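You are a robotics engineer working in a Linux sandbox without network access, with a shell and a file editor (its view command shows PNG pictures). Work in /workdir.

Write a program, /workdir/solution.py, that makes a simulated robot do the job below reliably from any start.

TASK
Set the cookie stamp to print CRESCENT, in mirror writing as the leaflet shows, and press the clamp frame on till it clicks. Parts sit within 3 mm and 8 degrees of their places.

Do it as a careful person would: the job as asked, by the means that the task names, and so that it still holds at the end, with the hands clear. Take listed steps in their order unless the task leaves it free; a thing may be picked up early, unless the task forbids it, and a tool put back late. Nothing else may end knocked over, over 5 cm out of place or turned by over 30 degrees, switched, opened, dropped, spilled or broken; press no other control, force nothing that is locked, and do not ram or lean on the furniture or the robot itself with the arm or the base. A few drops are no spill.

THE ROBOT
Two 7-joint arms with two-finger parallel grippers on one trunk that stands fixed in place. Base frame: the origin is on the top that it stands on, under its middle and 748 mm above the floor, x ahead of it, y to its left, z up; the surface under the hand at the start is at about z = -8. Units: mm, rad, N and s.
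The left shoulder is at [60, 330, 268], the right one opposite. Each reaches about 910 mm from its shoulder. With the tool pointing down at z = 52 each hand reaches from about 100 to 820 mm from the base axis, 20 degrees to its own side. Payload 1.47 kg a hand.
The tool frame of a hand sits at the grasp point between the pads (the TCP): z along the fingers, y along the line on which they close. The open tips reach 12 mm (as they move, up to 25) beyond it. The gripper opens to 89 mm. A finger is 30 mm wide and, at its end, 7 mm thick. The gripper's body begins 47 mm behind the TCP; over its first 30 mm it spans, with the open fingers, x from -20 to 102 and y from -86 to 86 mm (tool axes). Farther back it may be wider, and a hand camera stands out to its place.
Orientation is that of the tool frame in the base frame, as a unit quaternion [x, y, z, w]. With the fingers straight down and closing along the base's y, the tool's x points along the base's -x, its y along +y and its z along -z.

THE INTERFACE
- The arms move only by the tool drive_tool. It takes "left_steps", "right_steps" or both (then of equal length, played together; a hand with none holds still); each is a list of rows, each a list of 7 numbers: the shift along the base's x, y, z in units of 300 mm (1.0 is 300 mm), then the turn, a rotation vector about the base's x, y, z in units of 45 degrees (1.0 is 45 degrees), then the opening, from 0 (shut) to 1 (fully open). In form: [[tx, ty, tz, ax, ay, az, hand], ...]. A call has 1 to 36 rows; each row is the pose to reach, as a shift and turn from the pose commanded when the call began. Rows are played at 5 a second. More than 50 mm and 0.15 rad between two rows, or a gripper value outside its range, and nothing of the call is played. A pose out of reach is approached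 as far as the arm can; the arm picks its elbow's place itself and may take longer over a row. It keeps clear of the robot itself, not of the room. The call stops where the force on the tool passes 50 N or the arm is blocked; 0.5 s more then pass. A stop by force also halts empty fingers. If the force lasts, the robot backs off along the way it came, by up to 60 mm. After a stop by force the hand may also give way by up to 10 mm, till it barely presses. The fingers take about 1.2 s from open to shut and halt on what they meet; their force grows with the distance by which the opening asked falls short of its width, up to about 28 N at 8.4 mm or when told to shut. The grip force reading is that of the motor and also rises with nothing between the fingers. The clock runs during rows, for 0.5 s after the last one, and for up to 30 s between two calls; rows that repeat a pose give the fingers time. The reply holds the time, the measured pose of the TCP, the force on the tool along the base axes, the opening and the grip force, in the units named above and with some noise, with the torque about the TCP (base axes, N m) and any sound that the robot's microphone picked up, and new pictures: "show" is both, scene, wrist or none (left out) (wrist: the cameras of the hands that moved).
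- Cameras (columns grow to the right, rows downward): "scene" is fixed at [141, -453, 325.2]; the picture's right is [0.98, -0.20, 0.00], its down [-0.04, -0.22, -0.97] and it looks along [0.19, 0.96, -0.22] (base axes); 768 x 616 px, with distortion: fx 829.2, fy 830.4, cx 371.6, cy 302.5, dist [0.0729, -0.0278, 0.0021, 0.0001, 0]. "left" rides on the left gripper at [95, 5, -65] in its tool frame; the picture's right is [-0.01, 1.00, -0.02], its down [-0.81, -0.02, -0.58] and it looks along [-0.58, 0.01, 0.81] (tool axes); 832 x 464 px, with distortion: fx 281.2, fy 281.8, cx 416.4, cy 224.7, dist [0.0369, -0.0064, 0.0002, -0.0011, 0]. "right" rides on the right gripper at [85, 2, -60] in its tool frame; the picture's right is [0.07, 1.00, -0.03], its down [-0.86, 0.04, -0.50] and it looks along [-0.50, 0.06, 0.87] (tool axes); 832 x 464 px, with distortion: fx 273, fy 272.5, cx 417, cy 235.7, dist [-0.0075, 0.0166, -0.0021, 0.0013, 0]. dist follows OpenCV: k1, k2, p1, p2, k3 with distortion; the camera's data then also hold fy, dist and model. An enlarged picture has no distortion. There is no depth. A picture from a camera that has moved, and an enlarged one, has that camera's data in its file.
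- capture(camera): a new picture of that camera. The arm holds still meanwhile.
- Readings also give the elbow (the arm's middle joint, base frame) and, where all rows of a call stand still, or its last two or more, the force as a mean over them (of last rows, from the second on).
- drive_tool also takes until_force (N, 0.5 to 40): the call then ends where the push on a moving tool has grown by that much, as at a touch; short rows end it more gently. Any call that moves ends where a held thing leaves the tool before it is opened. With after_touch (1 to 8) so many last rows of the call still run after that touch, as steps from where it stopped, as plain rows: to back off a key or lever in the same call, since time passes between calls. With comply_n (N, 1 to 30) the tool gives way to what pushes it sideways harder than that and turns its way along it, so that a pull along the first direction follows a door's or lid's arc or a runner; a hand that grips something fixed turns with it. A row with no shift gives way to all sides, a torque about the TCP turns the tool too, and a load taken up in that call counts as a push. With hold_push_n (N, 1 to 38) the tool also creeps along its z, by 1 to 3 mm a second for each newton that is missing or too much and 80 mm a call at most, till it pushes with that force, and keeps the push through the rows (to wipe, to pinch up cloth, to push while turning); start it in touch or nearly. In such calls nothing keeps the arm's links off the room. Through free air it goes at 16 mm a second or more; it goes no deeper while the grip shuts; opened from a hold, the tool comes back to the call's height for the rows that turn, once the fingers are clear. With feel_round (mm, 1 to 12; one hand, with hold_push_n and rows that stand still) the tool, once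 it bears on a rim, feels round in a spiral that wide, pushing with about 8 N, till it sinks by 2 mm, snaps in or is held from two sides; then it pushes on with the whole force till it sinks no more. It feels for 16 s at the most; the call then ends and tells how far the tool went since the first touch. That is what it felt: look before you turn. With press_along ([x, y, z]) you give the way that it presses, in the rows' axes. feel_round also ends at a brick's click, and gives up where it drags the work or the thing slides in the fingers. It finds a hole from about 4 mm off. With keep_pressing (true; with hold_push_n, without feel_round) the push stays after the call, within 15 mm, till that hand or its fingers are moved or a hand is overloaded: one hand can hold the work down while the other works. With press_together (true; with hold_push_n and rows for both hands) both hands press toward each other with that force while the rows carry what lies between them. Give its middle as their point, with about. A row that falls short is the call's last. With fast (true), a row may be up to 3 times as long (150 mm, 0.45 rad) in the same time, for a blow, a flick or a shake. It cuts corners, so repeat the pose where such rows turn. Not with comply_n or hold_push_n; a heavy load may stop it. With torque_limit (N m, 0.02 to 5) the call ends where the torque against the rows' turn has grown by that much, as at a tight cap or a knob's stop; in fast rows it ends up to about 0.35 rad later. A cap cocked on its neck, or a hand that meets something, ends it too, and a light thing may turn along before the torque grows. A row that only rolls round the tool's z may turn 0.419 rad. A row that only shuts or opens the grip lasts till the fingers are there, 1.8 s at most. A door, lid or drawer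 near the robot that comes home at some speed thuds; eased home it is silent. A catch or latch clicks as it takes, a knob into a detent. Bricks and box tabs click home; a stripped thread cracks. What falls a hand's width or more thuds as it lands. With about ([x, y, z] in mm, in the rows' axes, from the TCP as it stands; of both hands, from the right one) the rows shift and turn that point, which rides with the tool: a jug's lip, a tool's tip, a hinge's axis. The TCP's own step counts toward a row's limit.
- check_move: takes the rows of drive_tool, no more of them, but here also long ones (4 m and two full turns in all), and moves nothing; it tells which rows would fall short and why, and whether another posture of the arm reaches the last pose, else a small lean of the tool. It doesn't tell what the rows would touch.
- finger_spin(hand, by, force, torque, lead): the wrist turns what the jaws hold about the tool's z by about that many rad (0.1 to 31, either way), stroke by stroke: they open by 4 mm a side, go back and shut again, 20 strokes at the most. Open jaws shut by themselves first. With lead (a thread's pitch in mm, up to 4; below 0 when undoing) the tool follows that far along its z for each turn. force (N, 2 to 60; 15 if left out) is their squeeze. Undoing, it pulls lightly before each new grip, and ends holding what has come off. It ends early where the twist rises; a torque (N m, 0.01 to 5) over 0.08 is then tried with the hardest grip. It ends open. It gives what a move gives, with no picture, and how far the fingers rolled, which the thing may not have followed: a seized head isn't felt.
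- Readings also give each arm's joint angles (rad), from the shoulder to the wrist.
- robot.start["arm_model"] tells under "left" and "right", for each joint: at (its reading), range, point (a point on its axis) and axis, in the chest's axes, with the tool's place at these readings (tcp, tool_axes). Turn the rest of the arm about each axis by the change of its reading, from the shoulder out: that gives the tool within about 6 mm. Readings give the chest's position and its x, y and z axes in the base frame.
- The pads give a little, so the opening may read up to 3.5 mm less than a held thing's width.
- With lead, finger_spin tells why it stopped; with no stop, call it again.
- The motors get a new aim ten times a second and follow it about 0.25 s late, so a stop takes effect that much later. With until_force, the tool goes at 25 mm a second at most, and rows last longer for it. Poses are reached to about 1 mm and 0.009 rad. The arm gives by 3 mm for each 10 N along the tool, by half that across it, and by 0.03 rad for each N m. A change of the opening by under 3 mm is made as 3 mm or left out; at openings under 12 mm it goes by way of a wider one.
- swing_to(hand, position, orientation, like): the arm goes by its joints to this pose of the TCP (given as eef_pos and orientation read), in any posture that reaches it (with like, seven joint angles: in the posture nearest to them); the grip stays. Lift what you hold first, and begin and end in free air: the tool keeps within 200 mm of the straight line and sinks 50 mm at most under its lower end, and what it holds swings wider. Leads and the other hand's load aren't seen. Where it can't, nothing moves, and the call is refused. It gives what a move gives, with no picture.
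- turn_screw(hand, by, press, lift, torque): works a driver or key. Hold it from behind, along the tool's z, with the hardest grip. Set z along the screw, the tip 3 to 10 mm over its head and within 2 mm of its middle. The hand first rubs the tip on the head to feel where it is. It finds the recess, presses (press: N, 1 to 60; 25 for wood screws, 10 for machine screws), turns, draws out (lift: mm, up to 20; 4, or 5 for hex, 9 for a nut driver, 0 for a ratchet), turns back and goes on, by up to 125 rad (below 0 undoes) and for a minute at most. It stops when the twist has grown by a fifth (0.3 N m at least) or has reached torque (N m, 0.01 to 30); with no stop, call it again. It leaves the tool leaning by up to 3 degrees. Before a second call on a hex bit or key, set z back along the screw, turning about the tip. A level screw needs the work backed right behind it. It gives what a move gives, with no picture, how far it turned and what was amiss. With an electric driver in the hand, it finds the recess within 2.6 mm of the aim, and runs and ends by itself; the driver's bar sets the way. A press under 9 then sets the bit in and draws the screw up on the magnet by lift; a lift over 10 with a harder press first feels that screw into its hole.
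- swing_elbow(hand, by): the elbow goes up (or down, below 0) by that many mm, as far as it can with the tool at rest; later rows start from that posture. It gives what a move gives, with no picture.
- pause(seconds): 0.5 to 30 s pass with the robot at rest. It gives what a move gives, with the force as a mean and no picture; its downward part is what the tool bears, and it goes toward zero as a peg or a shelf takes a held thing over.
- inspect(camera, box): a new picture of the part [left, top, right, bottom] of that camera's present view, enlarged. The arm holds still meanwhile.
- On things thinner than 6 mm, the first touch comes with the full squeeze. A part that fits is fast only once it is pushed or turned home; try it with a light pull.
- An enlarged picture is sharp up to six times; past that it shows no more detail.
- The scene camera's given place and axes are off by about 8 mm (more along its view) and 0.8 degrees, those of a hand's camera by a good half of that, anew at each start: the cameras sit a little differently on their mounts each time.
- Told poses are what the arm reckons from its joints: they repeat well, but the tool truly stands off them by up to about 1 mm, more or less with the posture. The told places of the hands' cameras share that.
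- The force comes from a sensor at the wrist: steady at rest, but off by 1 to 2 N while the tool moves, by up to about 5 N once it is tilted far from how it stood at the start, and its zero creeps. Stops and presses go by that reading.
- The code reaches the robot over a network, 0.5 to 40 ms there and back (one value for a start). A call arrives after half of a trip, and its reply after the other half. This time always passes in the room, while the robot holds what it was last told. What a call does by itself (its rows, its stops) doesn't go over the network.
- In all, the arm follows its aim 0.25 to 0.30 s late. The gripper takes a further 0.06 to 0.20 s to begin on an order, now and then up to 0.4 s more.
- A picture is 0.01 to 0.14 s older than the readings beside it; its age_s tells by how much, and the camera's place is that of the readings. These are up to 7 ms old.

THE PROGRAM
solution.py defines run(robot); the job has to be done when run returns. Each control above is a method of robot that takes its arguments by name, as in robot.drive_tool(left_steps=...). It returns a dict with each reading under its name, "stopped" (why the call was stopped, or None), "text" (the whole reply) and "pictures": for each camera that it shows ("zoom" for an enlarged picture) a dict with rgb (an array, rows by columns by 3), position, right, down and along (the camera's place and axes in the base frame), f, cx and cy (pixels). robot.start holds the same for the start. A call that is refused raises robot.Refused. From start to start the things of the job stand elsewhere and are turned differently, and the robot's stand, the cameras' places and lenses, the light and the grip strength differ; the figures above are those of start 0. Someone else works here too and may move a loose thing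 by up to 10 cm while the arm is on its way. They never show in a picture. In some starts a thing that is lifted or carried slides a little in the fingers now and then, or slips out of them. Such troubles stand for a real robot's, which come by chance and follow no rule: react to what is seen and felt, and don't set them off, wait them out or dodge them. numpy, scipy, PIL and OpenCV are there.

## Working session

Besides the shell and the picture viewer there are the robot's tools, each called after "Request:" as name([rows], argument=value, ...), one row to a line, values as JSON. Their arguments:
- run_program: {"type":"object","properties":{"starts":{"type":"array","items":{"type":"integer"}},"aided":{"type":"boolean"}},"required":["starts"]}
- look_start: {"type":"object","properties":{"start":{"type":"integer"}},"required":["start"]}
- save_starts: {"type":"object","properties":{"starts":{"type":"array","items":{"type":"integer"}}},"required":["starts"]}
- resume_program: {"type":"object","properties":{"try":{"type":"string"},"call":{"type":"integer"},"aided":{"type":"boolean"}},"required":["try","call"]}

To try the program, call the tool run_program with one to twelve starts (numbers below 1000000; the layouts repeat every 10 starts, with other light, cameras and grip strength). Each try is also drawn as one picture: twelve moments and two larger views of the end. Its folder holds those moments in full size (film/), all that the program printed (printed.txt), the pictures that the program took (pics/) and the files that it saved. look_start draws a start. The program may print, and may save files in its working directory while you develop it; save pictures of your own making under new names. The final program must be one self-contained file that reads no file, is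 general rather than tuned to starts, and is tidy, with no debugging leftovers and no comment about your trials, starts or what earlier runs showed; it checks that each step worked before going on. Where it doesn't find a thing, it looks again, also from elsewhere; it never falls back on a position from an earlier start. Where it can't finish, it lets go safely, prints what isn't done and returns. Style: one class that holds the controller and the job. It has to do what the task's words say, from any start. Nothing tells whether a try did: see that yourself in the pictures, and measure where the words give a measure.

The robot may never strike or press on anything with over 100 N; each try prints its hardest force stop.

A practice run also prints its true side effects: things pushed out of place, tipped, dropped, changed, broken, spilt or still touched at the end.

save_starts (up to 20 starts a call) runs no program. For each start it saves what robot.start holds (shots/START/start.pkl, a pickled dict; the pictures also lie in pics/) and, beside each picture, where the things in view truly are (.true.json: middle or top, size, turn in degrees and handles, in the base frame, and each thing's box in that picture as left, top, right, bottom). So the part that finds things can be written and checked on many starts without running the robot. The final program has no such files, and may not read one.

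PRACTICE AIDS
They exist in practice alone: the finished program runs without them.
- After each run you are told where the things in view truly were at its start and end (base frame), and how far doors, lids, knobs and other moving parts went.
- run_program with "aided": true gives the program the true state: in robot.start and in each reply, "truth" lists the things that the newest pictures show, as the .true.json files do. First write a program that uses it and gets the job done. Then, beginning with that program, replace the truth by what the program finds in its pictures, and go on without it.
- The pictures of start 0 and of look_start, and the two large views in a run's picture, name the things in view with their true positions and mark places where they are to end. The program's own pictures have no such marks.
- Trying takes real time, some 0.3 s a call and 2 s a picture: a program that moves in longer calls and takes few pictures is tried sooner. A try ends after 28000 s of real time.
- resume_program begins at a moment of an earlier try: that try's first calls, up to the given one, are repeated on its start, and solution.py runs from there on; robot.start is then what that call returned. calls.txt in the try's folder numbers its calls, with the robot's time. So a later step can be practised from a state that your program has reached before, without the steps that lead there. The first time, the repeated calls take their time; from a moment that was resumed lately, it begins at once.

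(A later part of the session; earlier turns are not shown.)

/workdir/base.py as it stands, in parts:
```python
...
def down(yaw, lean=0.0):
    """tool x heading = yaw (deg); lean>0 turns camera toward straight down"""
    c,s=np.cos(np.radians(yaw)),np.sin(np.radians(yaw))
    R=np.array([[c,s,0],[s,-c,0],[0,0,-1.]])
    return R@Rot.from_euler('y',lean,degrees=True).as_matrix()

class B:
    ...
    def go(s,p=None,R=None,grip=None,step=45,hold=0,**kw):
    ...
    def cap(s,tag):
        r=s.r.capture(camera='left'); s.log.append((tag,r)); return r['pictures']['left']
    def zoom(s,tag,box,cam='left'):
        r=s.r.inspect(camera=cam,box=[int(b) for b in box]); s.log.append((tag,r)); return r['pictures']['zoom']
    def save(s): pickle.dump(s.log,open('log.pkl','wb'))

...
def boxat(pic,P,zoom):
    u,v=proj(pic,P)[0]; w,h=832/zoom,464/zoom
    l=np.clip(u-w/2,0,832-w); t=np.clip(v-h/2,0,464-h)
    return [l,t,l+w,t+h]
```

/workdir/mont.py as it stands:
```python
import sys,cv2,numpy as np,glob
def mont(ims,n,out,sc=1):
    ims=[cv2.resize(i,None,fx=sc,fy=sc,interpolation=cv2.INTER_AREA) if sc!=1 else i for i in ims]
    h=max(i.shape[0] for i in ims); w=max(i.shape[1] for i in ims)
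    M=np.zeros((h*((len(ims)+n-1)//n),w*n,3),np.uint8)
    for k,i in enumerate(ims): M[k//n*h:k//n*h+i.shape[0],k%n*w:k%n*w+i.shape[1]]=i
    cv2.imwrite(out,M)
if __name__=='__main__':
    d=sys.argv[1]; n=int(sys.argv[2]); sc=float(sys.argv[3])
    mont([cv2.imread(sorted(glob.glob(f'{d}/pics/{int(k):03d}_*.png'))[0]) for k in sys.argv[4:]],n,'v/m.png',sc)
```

```bash
cd /workdir; python3 - <<'E'
import pickle,numpy as np
np.set_printoptions(suppress=True,precision=1,linewidth=200)
o=pickle.load(open('runs/005_start4/out.pkl','rb'))
pp=None
for t,c,p,r,j in o:
    if pp is None or np.abs(p-pp).max()>0.15 or np.abs(r-pr).max()>2.5:
        print(t,c[[0,2]],round(c[5]*1000),'err',p-c[:3],np.round(r-c[3:]*1000))
    pp=p;pr=r
E
```

```text
x+ [0.1 0. ] 0 err [-0.5  0.2  0.1] [-6. -3.  7.]
x+ [0.4 0. ] 0 err [-0.  -0.5  0. ] [-6. -3.  7.]
x+ [1.3 0. ] 0 err [-0.2  0.5 -0.1] [-6. -3.  7.]
x+ [1.6 0. ] 0 err [0.3 0.  0. ] [-6. -3.  7.]
x+ [2.8 0. ] 0 err [0.4 0.1 0.1] [-6. -3.  7.]
x+ [2.9 0. ] 0 err [-0.6  0.3  0. ] [-6. -3.  7.]
x- [1.7 0. ] 0 err [-0.3  0.8 -0.3] [-6. -3.  7.]
x- [1.3 0. ] 0 err [-0.4 -0.2 -0.3] [-4. -1.  7.]
x- [0.5 0. ] 0 err [-0.4  0.5 -0.3] [-6. -3.  7.]
up [-0.  5.] 0 err [ 0.   0.4 -0.1] [-6. -3.  7.]
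back [-0.  0.] 0 err [-0.4  0.6 -0.2] [-6.  0.  7.]
up [-0.  5.] 0 err [ 0.   0.  -0.2] [-6. -3.  7.]
back [-0.  0.] 0 err [-0.4  0.4  0.2] [-6.  0.  7.]
up [-0.  5.] 0 err [ 0.1 -0.1 -0.1] [-6. -3.  7.]
back [-0.  0.] 0 err [-0.3  0.4  0.1] [-6.  0.  6.]
up [-0.  5.] 0 err [-0.1 -0.1 -0.5] [-4. -1.  7.]
back [-0.  0.] 0 err [-0.1  0.1 -0.2] [-6.  0.  7.]
up [-0.  5.] 0 err [-0.6  0.1  0.5] [-4. -1.  7.]
back [-0.  0.] 0 err [-0.2  0.1 -0.5] [-6.  0.  7.]
up [-0.  5.] 0 err [-0.5 -0.1 -0.2] [-4. -1.  7.]
back [-0.  0.] 0 err [ 0.  -0.1  0. ] [-4. -1.  7.]
up [-0.  5.] 0 err [-0.3 -0.2 -0.3] [-4. -1.  7.]
back [-0.  0.] 0 err [-0.3 -0.3  0. ] [-6.  0.  7.]
up [-0.  5.] 0 err [-0.5 -0.3 -0.3] [-4. -1.  7.]
back [-0.  0.] 0 err [-0.5 -0.2  0.5] [-6.  0.  7.]
up [-0.  5.] 0 err [ 0.  -0.3  0. ] [-6. -3.  6.]
back [-0.  0.] 0 err [-0.2  0.   0.1] [-6.  0.  7.]
up [-0.  5.] 0 err [-0.1 -0.3 -0.2] [-4. -1.  7.]
back [-0.  0.] 0 err [-0.4  0.5 -0.1] [-6.  0.  7.]
up [-0.  5.] 0 err [ 0.1 -0.2  0.4] [-4. -1.  7.]
back [-0.  0.] 0 err [-0.4  0.3 -0.2] [-6.  0.  7.]
up [-0.  5.] 0 err [-0.1  0.1  0.3] [-4. -1.  7.]
back [-0.  0.] 0 err [-0.3 -0.1  0.2] [-6.  0.  7.]
z- [-0.  -0.5] 0 err [-0.1 -0.2 -0.4] [-6. -3.  7.]
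z- [-0.  -1.5] 0 err [-0.3  0.2 -0.1] [-6. -3.  7.]
z- [-0.  -2.5] 0 err [-0.3 -0.5 -0.4] [-6.  0.  7.]
z- [-0. -3.] 0 err [-0.2 -0.4  0.2] [-6. -3.  7.]
z- [-0.  -3.5] 0 err [-0.4  0.  -0.4] [-6.  0.  7.]
z- [-0. -4.] 0 err [-0.3  0.1  0.2] [-6. -3.  7.]
z- [-0.  -4.5] 0 err [-0.2 -0.2 -0.4] [-6. -3.  7.]
z- [-0.  -5.5] 0 err [-0.2  0.  -0.5] [-6. -3.  7.]
z- [-0.  -6.5] 0 err [-0.2  0.1 -0.3] [-6. -3.  7.]
z- [-0. -7.] 0 err [-0.4  0.1  0.1] [-6. -3.  7.]
z- [-0. -8.] 0 err [-0.3  0.  -0.1] [-6. -3.  7.]
z- [-0. -9.] 0 err [-0.3  0.   0. ] [-6. -3.  7.]
z- [ -0. -10.] 0 err [-0.1  0.1 -0.2] [-6. -3.  7.]
z- [ -0.  -10.5] 0 err [0.  0.1 0.5] [-6. -3.  7.]
z- [ -0. -11.] 0 err [-0.1 -0.1  0. ] [-6. -3.  7.]
z- [ -0. -12.] 0 err [-0.1  0.  -0.2] [-6. -3.  7.]
z- [ -0. -13.] 0 err [-0.2 -0.1 -0.2] [-6. -3.  7.]
z- [ -0. -14.] 0 err [ 0.  -0.1  0.1] [-6. -3.  7.]
z- [ -0. -15.] 0 err [-0.1 -0.1  0.1] [-6. -3.  7.]
rz [ -0. -15.] 8 err [-0.1 -0.1  0.1] [-4. -1.  8.]
rz [ -0. -15.] 18 err [ 0.  -0.1  0.1] [-6. -3.  7.]
rz [ -0. -15.] 28 err [0.  0.  0.1] [-4. -1.  6.]
rz [ -0. -15.] 36 err [0. 0. 0.] [-4. -1.  6.]
rz- [ -0. -15.] 32 err [0. 0. 0.] [-4. -1. -1.]
rz- [ -0. -15.] 30 err [ 0.  -0.1  0. ] [-6. -3.  4.]
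rz- [ -0. -15.] 22 err [0. 0. 0.] [-4. -1.  3.]
rz- [ -0. -15.] 14 err [0. 0. 0.] [-4. -1.  2.]
rz- [ -0. -15.] 4 err [ 0.   0.  -0.1] [-4. -1.  2.]
rup [ -0. -15.] 50 err [ 0.  -0.1 -0.1] [-4. -1.  1.]
rback [ -0. -15.] 0 err [ 0.1  0.  -0.1] [-4. -1.  6.]
rup [ -0. -15.] 50 err [ 0.  -0.1 -0.2] [-6. -3.  1.]
rback [ -0. -15.] 0 err [ 0.1  0.  -0.1] [-4. -1.  3.]
rup [ -0. -15.] 50 err [ 0.  -0.1 -0.3] [-6. -3.  7.]
rback [ -0. -15.] 0 err [ 0.2  0.  -0.2] [-4. -1.  7.]
rup [ -0. -15.] 50 err [ 0.1  0.  -0.3] [-3. -3.  2.]
rback [ -0. -15.] 0 err [ 0.2  0.1 -0.2] [-4. -1.  1.]
rup [ -0. -15.] 50 err [ 0.2 -0.2  0.7] [-4. -1.  7.]
rback [ -0. -15.] 0 err [ 0.3  0.2 -0.5] [-4. -1.  3.]
rup [ -0. -15.] 50 err [ 0.1  0.1 -0.2] [-4. -1.  2.]
rback [ -0. -15.] 0 err [-0.1  0.2 -0.4] [-4. -1.  7.]
rup [ -0. -15.] 50 err [-0.4  0.1 -0.3] [-3.  0.  7.]
rback [ -0. -15.] 0 err [0.1 0.2 0.2] [-4. -1.  3.]
rup [ -0. -15.] 50 err [-0.1  0.   0. ] [-4. -1.  1.]
rback [ -0. -15.] 0 err [-0.1  0.1 -0.1] [-3.  0.  7.]
```

View /workdir/runs/005_start4/film.png

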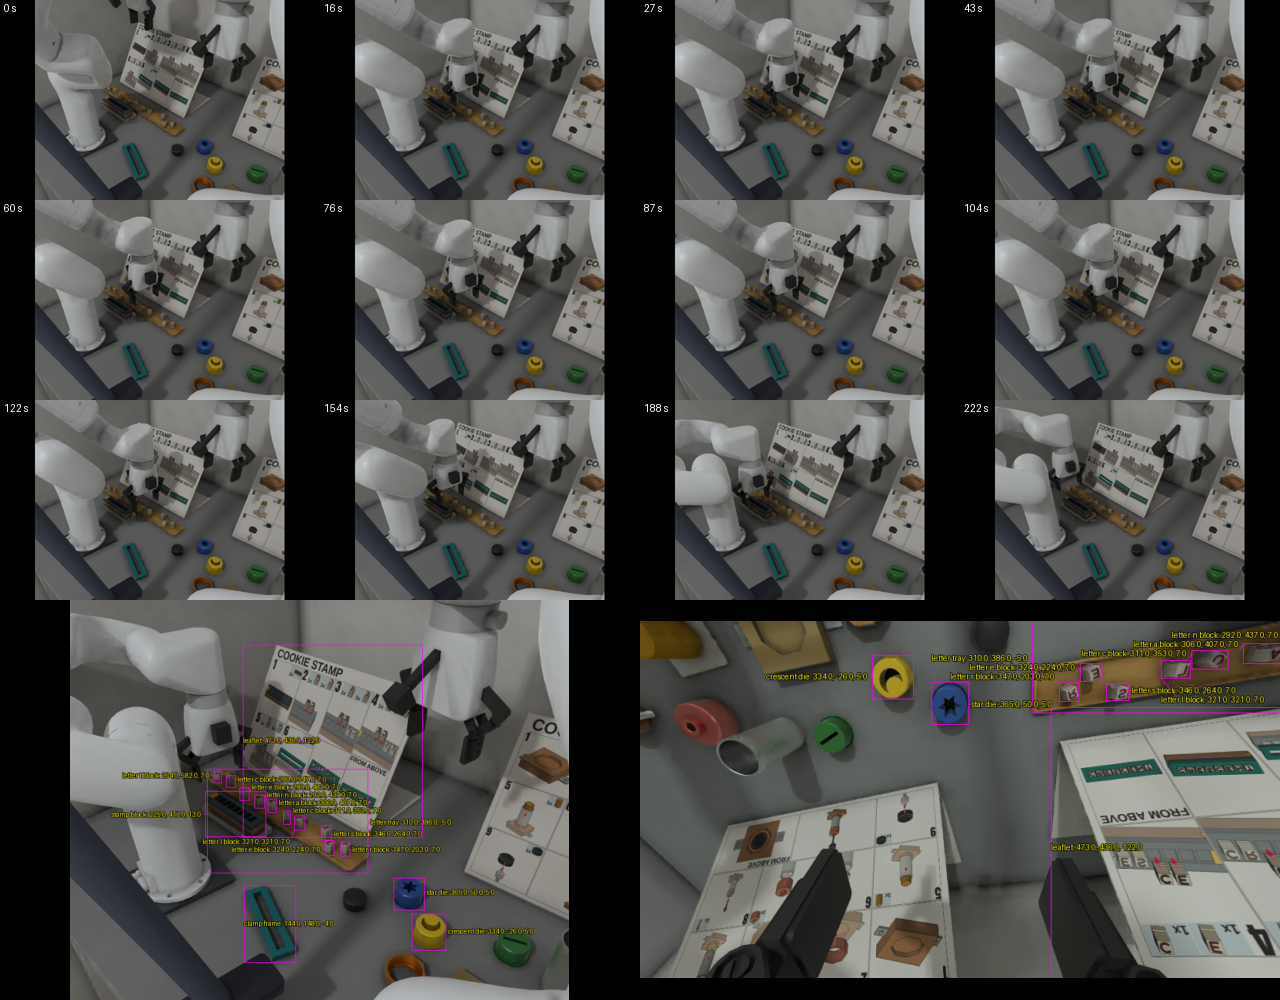

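```bash
cd /workdir; cat base.py > solution.py; cat >> solution.py <<'E'
def run(robot):
    b=B(robot)
    import io,contextlib
    with contextlib.redirect_stdout(open('go.txt','w')):
        b.go([380,330,300],down(180,33)); pic=b.cap('over')
        T={t['name']:t for t in b.log[-1][1]['truth']}
        for x in (200,380):
            for y in (160,480): b.zoom('tile',boxat(pic,[x,y,10],2.8))
        S=np.array(T['stamp block']['centre']); th=T['stamp block']['yaw']+90
        c,s=np.cos(np.radians(th)),np.sin(np.radians(th))
        ax=np.array([c,s,0]); ay=np.array([-s,c,0])
        for yaw,off,lean in ((170,60*ax,10),(90,40*ax+10*ay,0),(0,45*ax,0),(-90,40*ax-10*ay,0)):
            b.go(S+off+[0,0,135],down(yaw+th*(yaw<150),lean)); pic=b.cap('wide')
            b.zoom('stamp',boxat(pic,S+30*ax+(20*ay*np.sign(yaw) if abs(yaw)==90 else 0),1.7 if abs(yaw)==90 else 2.3))
    b.save()
E
```

```text
(no output)
```

Request:
run_program(starts=[0,1,2,3,4,5,6,7,8,9], aided=true)

```text
start 0: the program ran to its end; ended at 12 s after 18 calls; force stops 0; side effects: none; picture: runs/006_start0/film.png
truly, at the start (base frame, mm): letter c block middle [340.0, 426.0, 9.0], turned 95.0 degrees; letter r block middle [355.0, 375.0, 9.0], turned -104.0 degrees; letter e block middle [374.0, 115.0, 9.0], turned 75.0 degrees; letter s block middle [362.0, 198.0, 9.0], turned 137.0 degrees; letter c block middle [361.0, 157.0, 9.0], turned 3.0 degrees; letter e block middle [359.0, 314.0, 9.0], turned -111.0 degrees; letter n block middle [343.0, 466.0, 9.0], turned 48.0 degrees; letter t block middle [339.0, 523.0, 9.0], turned 29.0 degrees; clamp frame middle [226.0, 218.0, -2.0], turned -89.0 degrees; letter a block middle [356.0, 343.0, 9.0], turned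 -84.0 degrees; stamp block middle [289.0, 355.0, 17.0], turned -87.0 degrees; leaflet middle [555.0, 264.0, 131.0], turned -83.0 degrees; letter tray middle [357.0, 321.0, -4.0], turned -87.0 degrees; star die middle [343.0, -2.0, 6.0], turned -127.0 degrees; letter l block middle [360.0, 255.0, 9.0], turned 93.0 degrees; hand wheel middle [262.0, 21.0, 1.0], turned -46.0 degrees
truly, at the end (base frame, mm): letter c block middle [340.0, 426.0, 9.0], turned 95.0 degrees; letter r block middle [355.0, 375.0, 9.0], turned -104.0 degrees; letter e block middle [374.0, 115.0, 9.0], turned 75.0 degrees; letter s block middle [362.0, 198.0, 9.0], turned 137.0 degrees; letter c block middle [361.0, 157.0, 9.0], turned 3.0 degrees; letter e block middle [359.0, 314.0, 9.0], turned -111.0 degrees; letter n block middle [343.0, 466.0, 9.0], turned 48.0 degrees; letter t block middle [339.0, 523.0, 9.0], turned 29.0 degrees; clamp frame middle [226.0, 218.0, -2.0], turned -89.0 degrees; stamp block middle [289.0, 355.0, 17.0], turned -87.0 degrees; letter a block middle [356.0, 343.0, 9.0], turned -84.0 degrees; letter tray middle [357.0, 321.0, -4.0], turned -87.0 degrees; letter l block middle [360.0, 255.0, 9.0], turned 93.0 degrees; leaflet middle [555.0, 264.0, 131.0], turned -83.0 degrees; star die middle [343.0, -2.0, 6.0], turned -127.0 degrees; hand wheel middle [262.0, 21.0, 1.0], turned -46.0 degrees

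start 1: the program ran to its end; ended at 12 s after 18 calls; force stops 0; side effects: none; picture: runs/006_start1/film.png
truly, at the start (base frame, mm): letter c block middle [437.0, 236.0, 7.0], turned 21.0 degrees; letter r block middle [433.0, 137.0, 7.0], turned 136.0 degrees; letter e block middle [438.0, 432.0, 7.0], turned -177.0 degrees; letter s block middle [426.0, 399.0, 7.0], turned -156.0 degrees; letter c block middle [407.0, 72.0, 7.0], turned 177.0 degrees; letter e block middle [417.0, 371.0, 7.0], turned 70.0 degrees; letter n block middle [436.0, 305.0, 7.0], turned -66.0 degrees; letter t block middle [415.0, 112.0, 7.0], turned 30.0 degrees; clamp frame middle [224.0, 122.0, -3.0], turned -68.0 degrees; letter l block middle [424.0, 191.0, 7.0], turned 90.0 degrees; star die middle [346.0, 5.0, 6.0], turned -105.0 degrees; letter tray middle [425.0, 254.0, -4.0], turned -90.0 degrees; letter a block middle [425.0, 274.0, 7.0], turned -87.0 degrees; leaflet middle [600.0, 365.0, 119.0], turned -96.0 degrees; stamp block middle [294.0, 351.0, 14.0], turned -90.0 degrees; crescent die middle [334.0, -159.0, 6.0], turned -60.0 degrees
truly, at the end (base frame, mm): letter c block middle [437.0, 236.0, 7.0], turned 21.0 degrees; letter r block middle [433.0, 137.0, 7.0], turned 136.0 degrees; letter e block middle [438.0, 432.0, 7.0], turned -177.0 degrees; letter s block middle [426.0, 399.0, 7.0], turned -156.0 degrees; letter c block middle [407.0, 72.0, 7.0], turned 177.0 degrees; letter e block middle [417.0, 371.0, 7.0], turned 70.0 degrees; letter n block middle [436.0, 305.0, 7.0], turned -66.0 degrees; letter t block middle [415.0, 112.0, 7.0], turned 30.0 degrees; clamp frame middle [224.0, 122.0, -3.0], turned -68.0 degrees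; stamp block middle [294.0, 351.0, 14.0], turned -90.0 degrees; letter a block middle [425.0, 274.0, 7.0], turned -87.0 degrees; letter tray middle [425.0, 254.0, -4.0], turned -90.0 degrees; letter l block middle [424.0, 191.0, 7.0], turned 90.0 degrees; leaflet middle [600.0, 365.0, 119.0], turned -96.0 degrees; star die middle [346.0, 5.0, 6.0], turned -105.0 degrees; crescent die middle [334.0, -159.0, 6.0], turned -60.0 degrees

start 2: the program ran to its end; ended at 12 s after 18 calls; force stops 0; side effects: none; picture: runs/006_start2/film.png
truly, at the start (base frame, mm): letter c block middle [376.0, 424.0, 9.0], turned -154.0 degrees; letter r block middle [378.0, 195.0, 9.0], turned 86.0 degrees; letter e block middle [373.0, 472.0, 9.0], turned -24.0 degrees; letter s block middle [350.0, 127.0, 9.0], turned 5.0 degrees; letter c block middle [355.0, 401.0, 9.0], turned 94.0 degrees; letter e block middle [373.0, 523.0, 9.0], turned 117.0 degrees; letter n block middle [365.0, 311.0, 9.0], turned 146.0 degrees; letter t block middle [350.0, 160.0, 9.0], turned 37.0 degrees; clamp frame middle [175.0, 129.0, -1.0], turned -119.0 degrees; star die middle [366.0, 2.0, 6.0], turned -111.0 degrees; leaflet middle [597.0, -196.0, 137.0], turned -89.0 degrees; crescent die middle [371.0, -118.0, 6.0], turned -100.0 degrees; leaflet middle [549.0, 355.0, 137.0], turned -98.0 degrees; hand wheel middle [241.0, 31.0, 3.0], turned -31.0 degrees; ribbon die middle [341.0, -203.0, 6.0], turned -137.0 degrees; letter a block middle [362.0, 344.0, 9.0], turned -86.0 degrees
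truly, at the end (base frame, mm): letter c block middle [376.0, 424.0, 9.0], turned -154.0 degrees; letter r block middle [378.0, 195.0, 9.0], turned 86.0 degrees; letter e block middle [373.0, 472.0, 9.0], turned -24.0 degrees; letter s block middle [350.0, 127.0, 9.0], turned 5.0 degrees; letter c block middle [355.0, 401.0, 9.0], turned 94.0 degrees; letter e block middle [373.0, 523.0, 9.0], turned 117.0 degrees; letter n block middle [365.0, 311.0, 9.0], turned 146.0 degrees; letter t block middle [350.0, 160.0, 9.0], turned 37.0 degrees; clamp frame middle [175.0, 129.0, -1.0], turned -119.0 degrees; stamp block middle [273.0, 369.0, 16.0], turned -89.0 degrees; letter a block middle [362.0, 344.0, 9.0], turned -86.0 degrees; letter tray middle [362.0, 321.0, -2.0], turned -89.0 degrees; letter l block middle [363.0, 252.0, 9.0], turned 91.0 degrees; leaflet middle [549.0, 355.0, 137.0], turned -98.0 degrees; star die middle [366.0, 2.0, 6.0], turned -111.0 degrees; leaflet middle [597.0, -196.0, 137.0], turned -89.0 degrees

start 3: the program ran to its end; ended at 12 s after 18 calls; force stops 0; side effects: none; picture: runs/006_start3/film.png
truly, at the start (base frame, mm): letter c block middle [358.0, 462.0, 8.0], turned 79.0 degrees; letter r block middle [356.0, 547.0, 8.0], turned -73.0 degrees; letter e block middle [384.0, 330.0, 8.0], turned -1.0 degrees; letter s block middle [401.0, 227.0, 8.0], turned -119.0 degrees; letter c block middle [393.0, 413.0, 8.0], turned -92.0 degrees; letter e block middle [380.0, 500.0, 8.0], turned -109.0 degrees; letter n block middle [409.0, 161.0, 8.0], turned 117.0 degrees; letter t block middle [424.0, 202.0, 8.0], turned -129.0 degrees; clamp frame middle [245.0, 161.0, -3.0], turned -102.0 degrees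; star die middle [362.0, -31.0, 5.0], turned -130.0 degrees; hand wheel middle [283.0, 23.0, 1.0], turned -91.0 degrees; leaflet middle [581.0, 327.0, 134.0], turned -83.0 degrees; letter l block middle [402.0, 287.0, 8.0], turned 100.0 degrees; crescent die middle [404.0, -118.0, 5.0], turned -28.0 degrees; letter a block middle [387.0, 378.0, 8.0], turned -77.0 degrees; leaflet middle [638.0, -166.0, 134.0], turned -84.0 degrees
truly, at the end (base frame, mm): letter c block middle [358.0, 462.0, 8.0], turned 79.0 degrees; letter r block middle [356.0, 547.0, 8.0], turned -73.0 degrees; letter e block middle [384.0, 330.0, 8.0], turned -1.0 degrees; letter s block middle [401.0, 227.0, 8.0], turned -119.0 degrees; letter c block middle [393.0, 413.0, 8.0], turned -92.0 degrees; letter e block middle [380.0, 500.0, 8.0], turned -109.0 degrees; letter n block middle [409.0, 161.0, 8.0], turned 117.0 degrees; letter t block middle [424.0, 202.0, 8.0], turned -129.0 degrees; clamp frame middle [245.0, 161.0, -3.0], turned -102.0 degrees; stamp block middle [267.0, 369.0, 16.0], turned -84.0 degrees; letter a block middle [387.0, 378.0, 8.0], turned -77.0 degrees; letter tray middle [391.0, 355.0, -5.0], turned -80.0 degrees; letter l block middle [402.0, 287.0, 8.0], turned 100.0 degrees; leaflet middle [581.0, 327.0, 134.0], turned -83.0 degrees; star die middle [362.0, -31.0, 5.0], turned -130.0 degrees; hand wheel middle [283.0, 23.0, 1.0], turned -91.0 degrees

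start 4: the program crashed; ended at 2 s after 6 calls; force stops 0; side effects: none; picture: runs/006_start4/film.png
truly, at the start (base frame, mm): letter c block middle [311.0, 353.0, 7.0], turned 157.0 degrees; letter r block middle [347.0, 203.0, 7.0], turned -60.0 degrees; letter e block middle [280.0, 482.0, 7.0], turned -92.0 degrees; letter s block middle [346.0, 264.0, 7.0], turned -79.0 degrees; letter c block middle [280.0, 547.0, 7.0], turned 12.0 degrees; letter e block middle [324.0, 224.0, 7.0], turned 120.0 degrees; letter n block middle [292.0, 437.0, 7.0], turned -91.0 degrees; letter t block middle [264.0, 582.0, 7.0], turned 146.0 degrees; clamp frame middle [144.0, 148.0, -4.0], turned -102.0 degrees; leaflet middle [473.0, 436.0, 122.0], turned -80.0 degrees; star die middle [365.0, 50.0, 5.0], turned -113.0 degrees; crescent die middle [334.0, -26.0, 5.0], turned -54.0 degrees; hand wheel middle [284.0, 97.0, 0.0], turned -112.0 degrees; letter a block middle [306.0, 407.0, 7.0], turned -77.0 degrees; ribbon die middle [413.0, -121.0, 5.0], turned -58.0 degrees; nose collar middle [250.0, -56.0, 0.0], turned -84.0 degrees
truly, at the end (base frame, mm): letter c block middle [311.0, 353.0, 7.0], turned 157.0 degrees; letter r block middle [347.0, 203.0, 7.0], turned -60.0 degrees; letter e block middle [280.0, 482.0, 7.0], turned -92.0 degrees; letter s block middle [346.0, 264.0, 7.0], turned -79.0 degrees; letter c block middle [280.0, 547.0, 7.0], turned 12.0 degrees; letter e block middle [324.0, 224.0, 7.0], turned 120.0 degrees; letter n block middle [292.0, 437.0, 7.0], turned -91.0 degrees; letter t block middle [264.0, 582.0, 7.0], turned 146.0 degrees; clamp frame middle [144.0, 148.0, -4.0], turned -102.0 degrees; leaflet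 middle [473.0, 436.0, 122.0], turned -80.0 degrees; star die middle [365.0, 50.0, 5.0], turned -113.0 degrees; letter l block middle [321.0, 321.0, 7.0], turned 100.0 degrees; crescent die middle [334.0, -26.0, 5.0], turned -54.0 degrees; hand wheel middle [284.0, 97.0, 0.0], turned -112.0 degrees; letter a block middle [306.0, 407.0, 7.0], turned -77.0 degrees; letter tray middle [310.0, 386.0, -5.0], turned -80.0 degrees
Traceback (most recent call last):
  File "solution.py", line 53, in run
    S=np.array(T['stamp block']['centre']); th=T['stamp block']['yaw']+90
               ~^^^^^^^^^^^^^^^
KeyError: 'stamp block'

start 5: the program ran to its end; ended at 12 s after 18 calls; force stops 0; side effects: none; picture: runs/006_start5/film.png
truly, at the start (base frame, mm): letter c block middle [362.0, 535.0, 7.0], turned -60.0 degrees; letter r block middle [386.0, 102.0, 7.0], turned -61.0 degrees; letter e block middle [380.0, 141.0, 7.0], turned -72.0 degrees; letter s block middle [375.0, 381.0, 7.0], turned 150.0 degrees; letter c block middle [382.0, 290.0, 7.0], turned 41.0 degrees; letter e block middle [365.0, 487.0, 7.0], turned 176.0 degrees; letter n block middle [374.0, 184.0, 7.0], turned 113.0 degrees; letter t block middle [372.0, 434.0, 7.0], turned -157.0 degrees; clamp frame middle [234.0, 114.0, -3.0], turned -70.0 degrees; leaflet middle [558.0, 389.0, 122.0], turned -89.0 degrees; stamp block middle [247.0, 359.0, 15.0], turned -86.0 degrees; letter a block middle [377.0, 326.0, 7.0], turned -83.0 degrees; leaflet middle [587.0, -167.0, 122.0], turned -80.0 degrees; letter tray middle [379.0, 302.0, -5.0], turned -86.0 degrees; star die middle [316.0, -2.0, 4.0], turned -71.0 degrees; crescent die middle [337.0, -104.0, 4.0],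 turned -96.0 degrees
truly, at the end (base frame, mm): letter c block middle [362.0, 535.0, 7.0], turned -60.0 degrees; letter r block middle [386.0, 102.0, 7.0], turned -61.0 degrees; letter e block middle [380.0, 141.0, 7.0], turned -72.0 degrees; letter s block middle [375.0, 381.0, 7.0], turned 150.0 degrees; letter c block middle [382.0, 290.0, 7.0], turned 41.0 degrees; letter e block middle [365.0, 487.0, 7.0], turned 176.0 degrees; letter n block middle [374.0, 184.0, 7.0], turned 113.0 degrees; letter t block middle [372.0, 434.0, 7.0], turned -157.0 degrees; clamp frame middle [234.0, 114.0, -3.0], turned -70.0 degrees; stamp block middle [247.0, 359.0, 15.0], turned -86.0 degrees; letter a block middle [377.0, 326.0, 7.0], turned -83.0 degrees; letter tray middle [379.0, 302.0, -5.0], turned -86.0 degrees; letter l block middle [383.0, 231.0, 7.0], turned 94.0 degrees; leaflet middle [558.0, 389.0, 122.0], turned -89.0 degrees; leaflet middle [587.0, -167.0, 122.0], turned -80.0 degrees; star die middle [316.0, -2.0, 4.0], turned -71.0 degrees

start 6: the program ran to its end; ended at 12 s after 18 calls; force stops 0; side effects: none; picture: runs/006_start6/film.png
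truly, at the start (base frame, mm): letter c block middle [327.0, 397.0, 9.0], turned -74.0 degrees; letter r block middle [353.0, 175.0, 9.0], turned -36.0 degrees; letter e block middle [343.0, 231.0, 9.0], turned -131.0 degrees; letter s block middle [343.0, 450.0, 9.0], turned 82.0 degrees; letter c block middle [351.0, 126.0, 9.0], turned 6.0 degrees; letter e block middle [338.0, 514.0, 9.0], turned 146.0 degrees; letter n block middle [344.0, 305.0, 9.0], turned 55.0 degrees; letter t block middle [320.0, 478.0, 9.0], turned -22.0 degrees; clamp frame middle [214.0, 169.0, -2.0], turned -72.0 degrees; star die middle [332.0, 5.0, 6.0], turned -49.0 degrees; hand wheel middle [270.0, 38.0, 2.0], turned -102.0 degrees; crescent die middle [365.0, -126.0, 6.0], turned -104.0 degrees; leaflet middle [541.0, 253.0, 124.0], turned -76.0 degrees; letter a block middle [341.0, 360.0, 9.0], turned -82.0 degrees; stamp block middle [265.0, 357.0, 15.0], turned -86.0 degrees; letter tray middle [343.0, 338.0, -3.0], turned -85.0 degrees
truly, at the end (base frame, mm): letter c block middle [327.0, 397.0, 9.0], turned -74.0 degrees; letter r block middle [353.0, 175.0, 9.0], turned -36.0 degrees; letter e block middle [343.0, 231.0, 9.0], turned -131.0 degrees; letter s block middle [343.0, 450.0, 9.0], turned 82.0 degrees; letter c block middle [351.0, 126.0, 9.0], turned 6.0 degrees; letter e block middle [338.0, 514.0, 9.0], turned 146.0 degrees; letter n block middle [344.0, 305.0, 9.0], turned 55.0 degrees; letter t block middle [320.0, 478.0, 9.0], turned -22.0 degrees; clamp frame middle [214.0, 169.0, -2.0], turned -72.0 degrees; stamp block middle [265.0, 357.0, 15.0], turned -86.0 degrees; letter a block middle [341.0, 360.0, 9.0], turned -82.0 degrees; letter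 tray middle [343.0, 338.0, -3.0], turned -85.0 degrees; letter l block middle [349.0, 274.0, 9.0], turned 95.0 degrees; leaflet middle [541.0, 253.0, 124.0], turned -76.0 degrees; star die middle [332.0, 5.0, 6.0], turned -49.0 degrees; hand wheel middle [270.0, 38.0, 2.0], turned -102.0 degrees

start 7: the program ran to its end; ended at 13 s after 18 calls; force stops 0; side effects: none; picture: runs/006_start7/film.png
truly, at the start (base frame, mm): letter c block middle [309.0, 273.0, 10.0], turned 39.0 degrees; letter r block middle [259.0, 33.0, 10.0], turned 72.0 degrees; letter e block middle [266.0, -17.0, 10.0], turned -11.0 degrees; letter s block middle [296.0, 177.0, 10.0], turned 134.0 degrees; letter c block middle [338.0, 343.0, 10.0], turned 147.0 degrees; letter e block middle [319.0, 312.0, 10.0], turned -14.0 degrees; letter n block middle [330.0, 395.0, 10.0], turned 148.0 degrees; letter t block middle [284.0, 96.0, 10.0], turned -154.0 degrees; clamp frame middle [148.0, 44.0, -1.0], turned -74.0 degrees; leaflet middle [502.0, 161.0, 123.0], turned -114.0 degrees; stamp block middle [222.0, 231.0, 18.0], turned -100.0 degrees; letter a block middle [300.0, 212.0, 10.0], turned -98.0 degrees; letter tray middle [296.0, 191.0, -3.0], turned -101.0 degrees; letter l block middle [284.0, 128.0, 10.0], turned 79.0 degrees; star die middle [210.0, -147.0, 7.0], turned -121.0 degrees
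truly, at the end (base frame, mm): letter c block middle [309.0, 273.0, 10.0], turned 39.0 degrees; letter r block middle [259.0, 33.0, 10.0], turned 72.0 degrees; letter e block middle [266.0, -17.0, 10.0], turned -11.0 degrees; letter s block middle [296.0, 177.0, 10.0], turned 134.0 degrees; letter c block middle [338.0, 343.0, 10.0], turned 147.0 degrees; letter e block middle [319.0, 312.0, 10.0], turned -14.0 degrees; letter n block middle [330.0, 395.0, 10.0], turned 148.0 degrees; letter t block middle [284.0, 96.0, 10.0], turned -154.0 degrees; clamp frame middle [148.0, 44.0, -1.0], turned -74.0 degrees; stamp block middle [222.0, 231.0, 18.0], turned -100.0 degrees; letter a block middle [300.0, 212.0, 10.0], turned -98.0 degrees; letter tray middle [296.0, 191.0, -3.0], turned -101.0 degrees; letter l block middle [284.0, 128.0, 10.0], turned 79.0 degrees; leaflet middle [502.0, 161.0, 123.0], turned -114.0 degrees; hand wheel middle [108.0, -107.0, 3.0], turned -100.0 degrees; star die middle [210.0, -147.0, 7.0], turned -121.0 degrees

start 8: the program ran to its end; ended at 13 s after 18 calls; force stops 0; side effects: none; picture: runs/006_start8/film.png
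truly, at the start (base frame, mm): letter c block middle [371.0, 535.0, 8.0], turned 45.0 degrees; letter r block middle [391.0, 428.0, 8.0], turned 11.0 degrees; letter e block middle [378.0, 194.0, 8.0], turned 168.0 degrees; letter s block middle [372.0, 460.0, 8.0], turned 166.0 degrees; letter c block middle [382.0, 360.0, 8.0], turned -114.0 degrees; letter e block middle [372.0, 145.0, 8.0], turned -77.0 degrees; letter n block middle [366.0, 84.0, 8.0], turned 103.0 degrees; letter t block middle [379.0, 289.0, 8.0], turned -82.0 degrees; clamp frame middle [251.0, 127.0, -3.0], turned -122.0 degrees; letter a block middle [381.0, 329.0, 8.0], turned -88.0 degrees; leaflet middle [549.0, 255.0, 132.0], turned -93.0 degrees; letter tray middle [381.0, 304.0, -4.0], turned -91.0 degrees; stamp block middle [278.0, 339.0, 14.0], turned -90.0 degrees; star die middle [352.0, -62.0, 5.0], turned -134.0 degrees; letter l block middle [380.0, 231.0, 8.0], turned 89.0 degrees; crescent die middle [338.0, -144.0, 5.0], turned -101.0 degrees
truly, at the end (base frame, mm): letter c block middle [371.0, 535.0, 8.0], turned 45.0 degrees; letter r block middle [391.0, 428.0, 8.0], turned 11.0 degrees; letter e block middle [378.0, 194.0, 8.0], turned 168.0 degrees; letter s block middle [372.0, 460.0, 8.0], turned 166.0 degrees; letter c block middle [382.0, 360.0, 8.0], turned -114.0 degrees; letter e block middle [372.0, 145.0, 8.0], turned -77.0 degrees; letter n block middle [366.0, 84.0, 8.0], turned 103.0 degrees; letter t block middle [379.0, 289.0, 8.0], turned -82.0 degrees; clamp frame middle [251.0, 127.0, -3.0], turned -122.0 degrees; stamp block middle [278.0, 339.0, 14.0], turned -90.0 degrees; letter a block middle [381.0, 329.0, 8.0], turned -88.0 degrees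; letter tray middle [381.0, 304.0, -4.0], turned -91.0 degrees; letter l block middle [380.0, 231.0, 8.0], turned 89.0 degrees; leaflet middle [549.0, 255.0, 132.0], turned -93.0 degrees; star die middle [352.0, -62.0, 5.0], turned -134.0 degrees; hand wheel middle [236.0, -17.0, 2.0], turned -96.0 degrees

start 9: the program crashed; ended at 2 s after 6 calls; force stops 0; side effects: none; picture: runs/006_start9/film.png
truly, at the start (base frame, mm): letter c block middle [302.0, 511.0, 6.0], turned 71.0 degrees; letter r block middle [317.0, 455.0, 6.0], turned -79.0 degrees; letter e block middle [277.0, 542.0, 6.0], turned -49.0 degrees; letter s block middle [328.0, 279.0, 6.0], turned -28.0 degrees; letter c block middle [326.0, 244.0, 6.0], turned 42.0 degrees; letter e block middle [334.0, 364.0, 6.0], turned -78.0 degrees; letter n block middle [367.0, 176.0, 6.0], turned 17.0 degrees; letter t block middle [288.0, 585.0, 6.0], turned 159.0 degrees; clamp frame middle [242.0, 201.0, -4.0], turned -106.0 degrees; leaflet middle [503.0, 448.0, 113.0], turned -79.0 degrees; star die middle [342.0, 83.0, 5.0], turned -84.0 degrees; crescent die middle [349.0, -33.0, 5.0], turned -50.0 degrees; letter a block middle [310.0, 411.0, 6.0], turned -76.0 degrees; leaflet middle [594.0, -64.0, 113.0], turned -61.0 degrees; hand wheel middle [266.0, 82.0, 1.0], turned -36.0 degrees; letter tray middle [314.0, 388.0, -5.0], turned -79.0 degrees
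truly, at the end (base frame, mm): letter c block middle [302.0, 511.0, 6.0], turned 71.0 degrees; letter r block middle [317.0, 455.0, 6.0], turned -79.0 degrees; letter e block middle [277.0, 542.0, 6.0], turned -49.0 degrees; letter s block middle [328.0, 279.0, 6.0], turned -28.0 degrees; letter c block middle [326.0, 244.0, 6.0], turned 42.0 degrees; letter e block middle [334.0, 364.0, 6.0], turned -78.0 degrees; letter n block middle [367.0, 176.0, 6.0], turned 17.0 degrees; letter t block middle [288.0, 585.0, 6.0], turned 159.0 degrees; clamp frame middle [242.0, 201.0, -4.0], turned -106.0 degrees; leaflet middle [503.0, 448.0, 113.0], turned -79.0 degrees; letter l block middle [327.0, 320.0, 6.0], turned 101.0 degrees; star die middle [342.0, 83.0, 5.0], turned -84.0 degrees; letter a block middle [310.0, 411.0, 6.0], turned -76.0 degrees; crescent die middle [349.0, -33.0, 5.0], turned -50.0 degrees; letter tray middle [314.0, 388.0, -5.0], turned -79.0 degrees; leaflet middle [594.0, -64.0, 113.0], turned -61.0 degrees
Traceback (most recent call last):
  File "solution.py", line 53, in run
    S=np.array(T['stamp block']['centre']); th=T['stamp block']['yaw']+90
               ~^^^^^^^^^^^^^^^
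KeyError: 'stamp block'
```

```bash
cd /workdir; python3 - <<'E'
import pickle,cv2,glob
from mont import mont
mont([cv2.imread(f'runs/006_start{s}/pics/002_left.png') for s in range(10)],2,'v/m.png',0.85)
E
cut -c1-200 runs/006_start7/go.txt; ls runs/006_start7/pics | tr '\n' ' '; cat runs/006_start7/pics/003_zoom.json
```

```text
go [380 330 300] -> 1.6 [380.5, 329.8, 300.0] rerr [ 0.     0.004 -0.   ] F [0.1, -0.7, -0.1] w 88.7 0.0 [-1.157, -0.105, 1.107, 1.878, 0.054, 1.883, 3.063] None
go [281.1 220.6 153. ] -> 3.4 [280.0, 221.0, 153.0] rerr [-0.003 -0.004  0.003] F [-0.1, 0.0, 0.2] w 88.7 0.0 [-0.586, -0.918, 0.922, 2.697, 0.668, 1.389, 2.772] None
go [263.1 233.9 153. ] -> 6.4 [263.8, 233.4, 152.8] rerr [-0.    -0.006 -0.   ] F [-0.1, -0.1, -0.1] w 88.7 0.0 [-0.105, -0.967, 0.55, 2.911, 0.485, 1.173, 1.424] None
go [266.3 223.2 153. ] -> 9.4 [266.2, 223.4, 153.7] rerr [0.    0.004 0.002] F [0.2, 0.1, 0.1] w 88.7 0.1 [0.255, -0.845, 0.232, 2.92, 0.197, 1.058, 0.138] None
go [259.7 214.2 153. ] -> 12.8 [262.9, 218.5, 153.0] rerr [-0.003  0.    -0.463] F [0.3, 0.0, 0.0] w 88.7 0.1 [0.456, -0.822, 0.051, 2.922, 0.042, 1.044, -0.813] stopped in row 10 (left hand): the arm
000_left.json 000_left.png 000_right.json 000_right.png 000_scene.json 000_scene.png 002_left.json 002_left.png 003_zoom.json 003_zoom.png 004_zoom.json 004_zoom.png 005_zoom.json 005_zoom.png 006_zoom.json 006_zoom.png 008_left.json 008_left.png 009_zoom.json 009_zoom.png 012_left.json 012_left.png 013_zoom.json 013_zoom.png 015_left.json 015_left.png 016_zoom.json 016_zoom.png 019_left.json 019_left.png 020_zoom.json 020_zoom.png {"position": [342.0, 325.1, 402.1], "right": [0.0355, 0.9975, 0.0618], "down": [0.9993, -0.0362, 0.0101], "along": [0.0123, 0.0614, -0.9981], "f": 934.0, "cx": 898.4, "cy":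 579.6, "age_s": 0.045}
```

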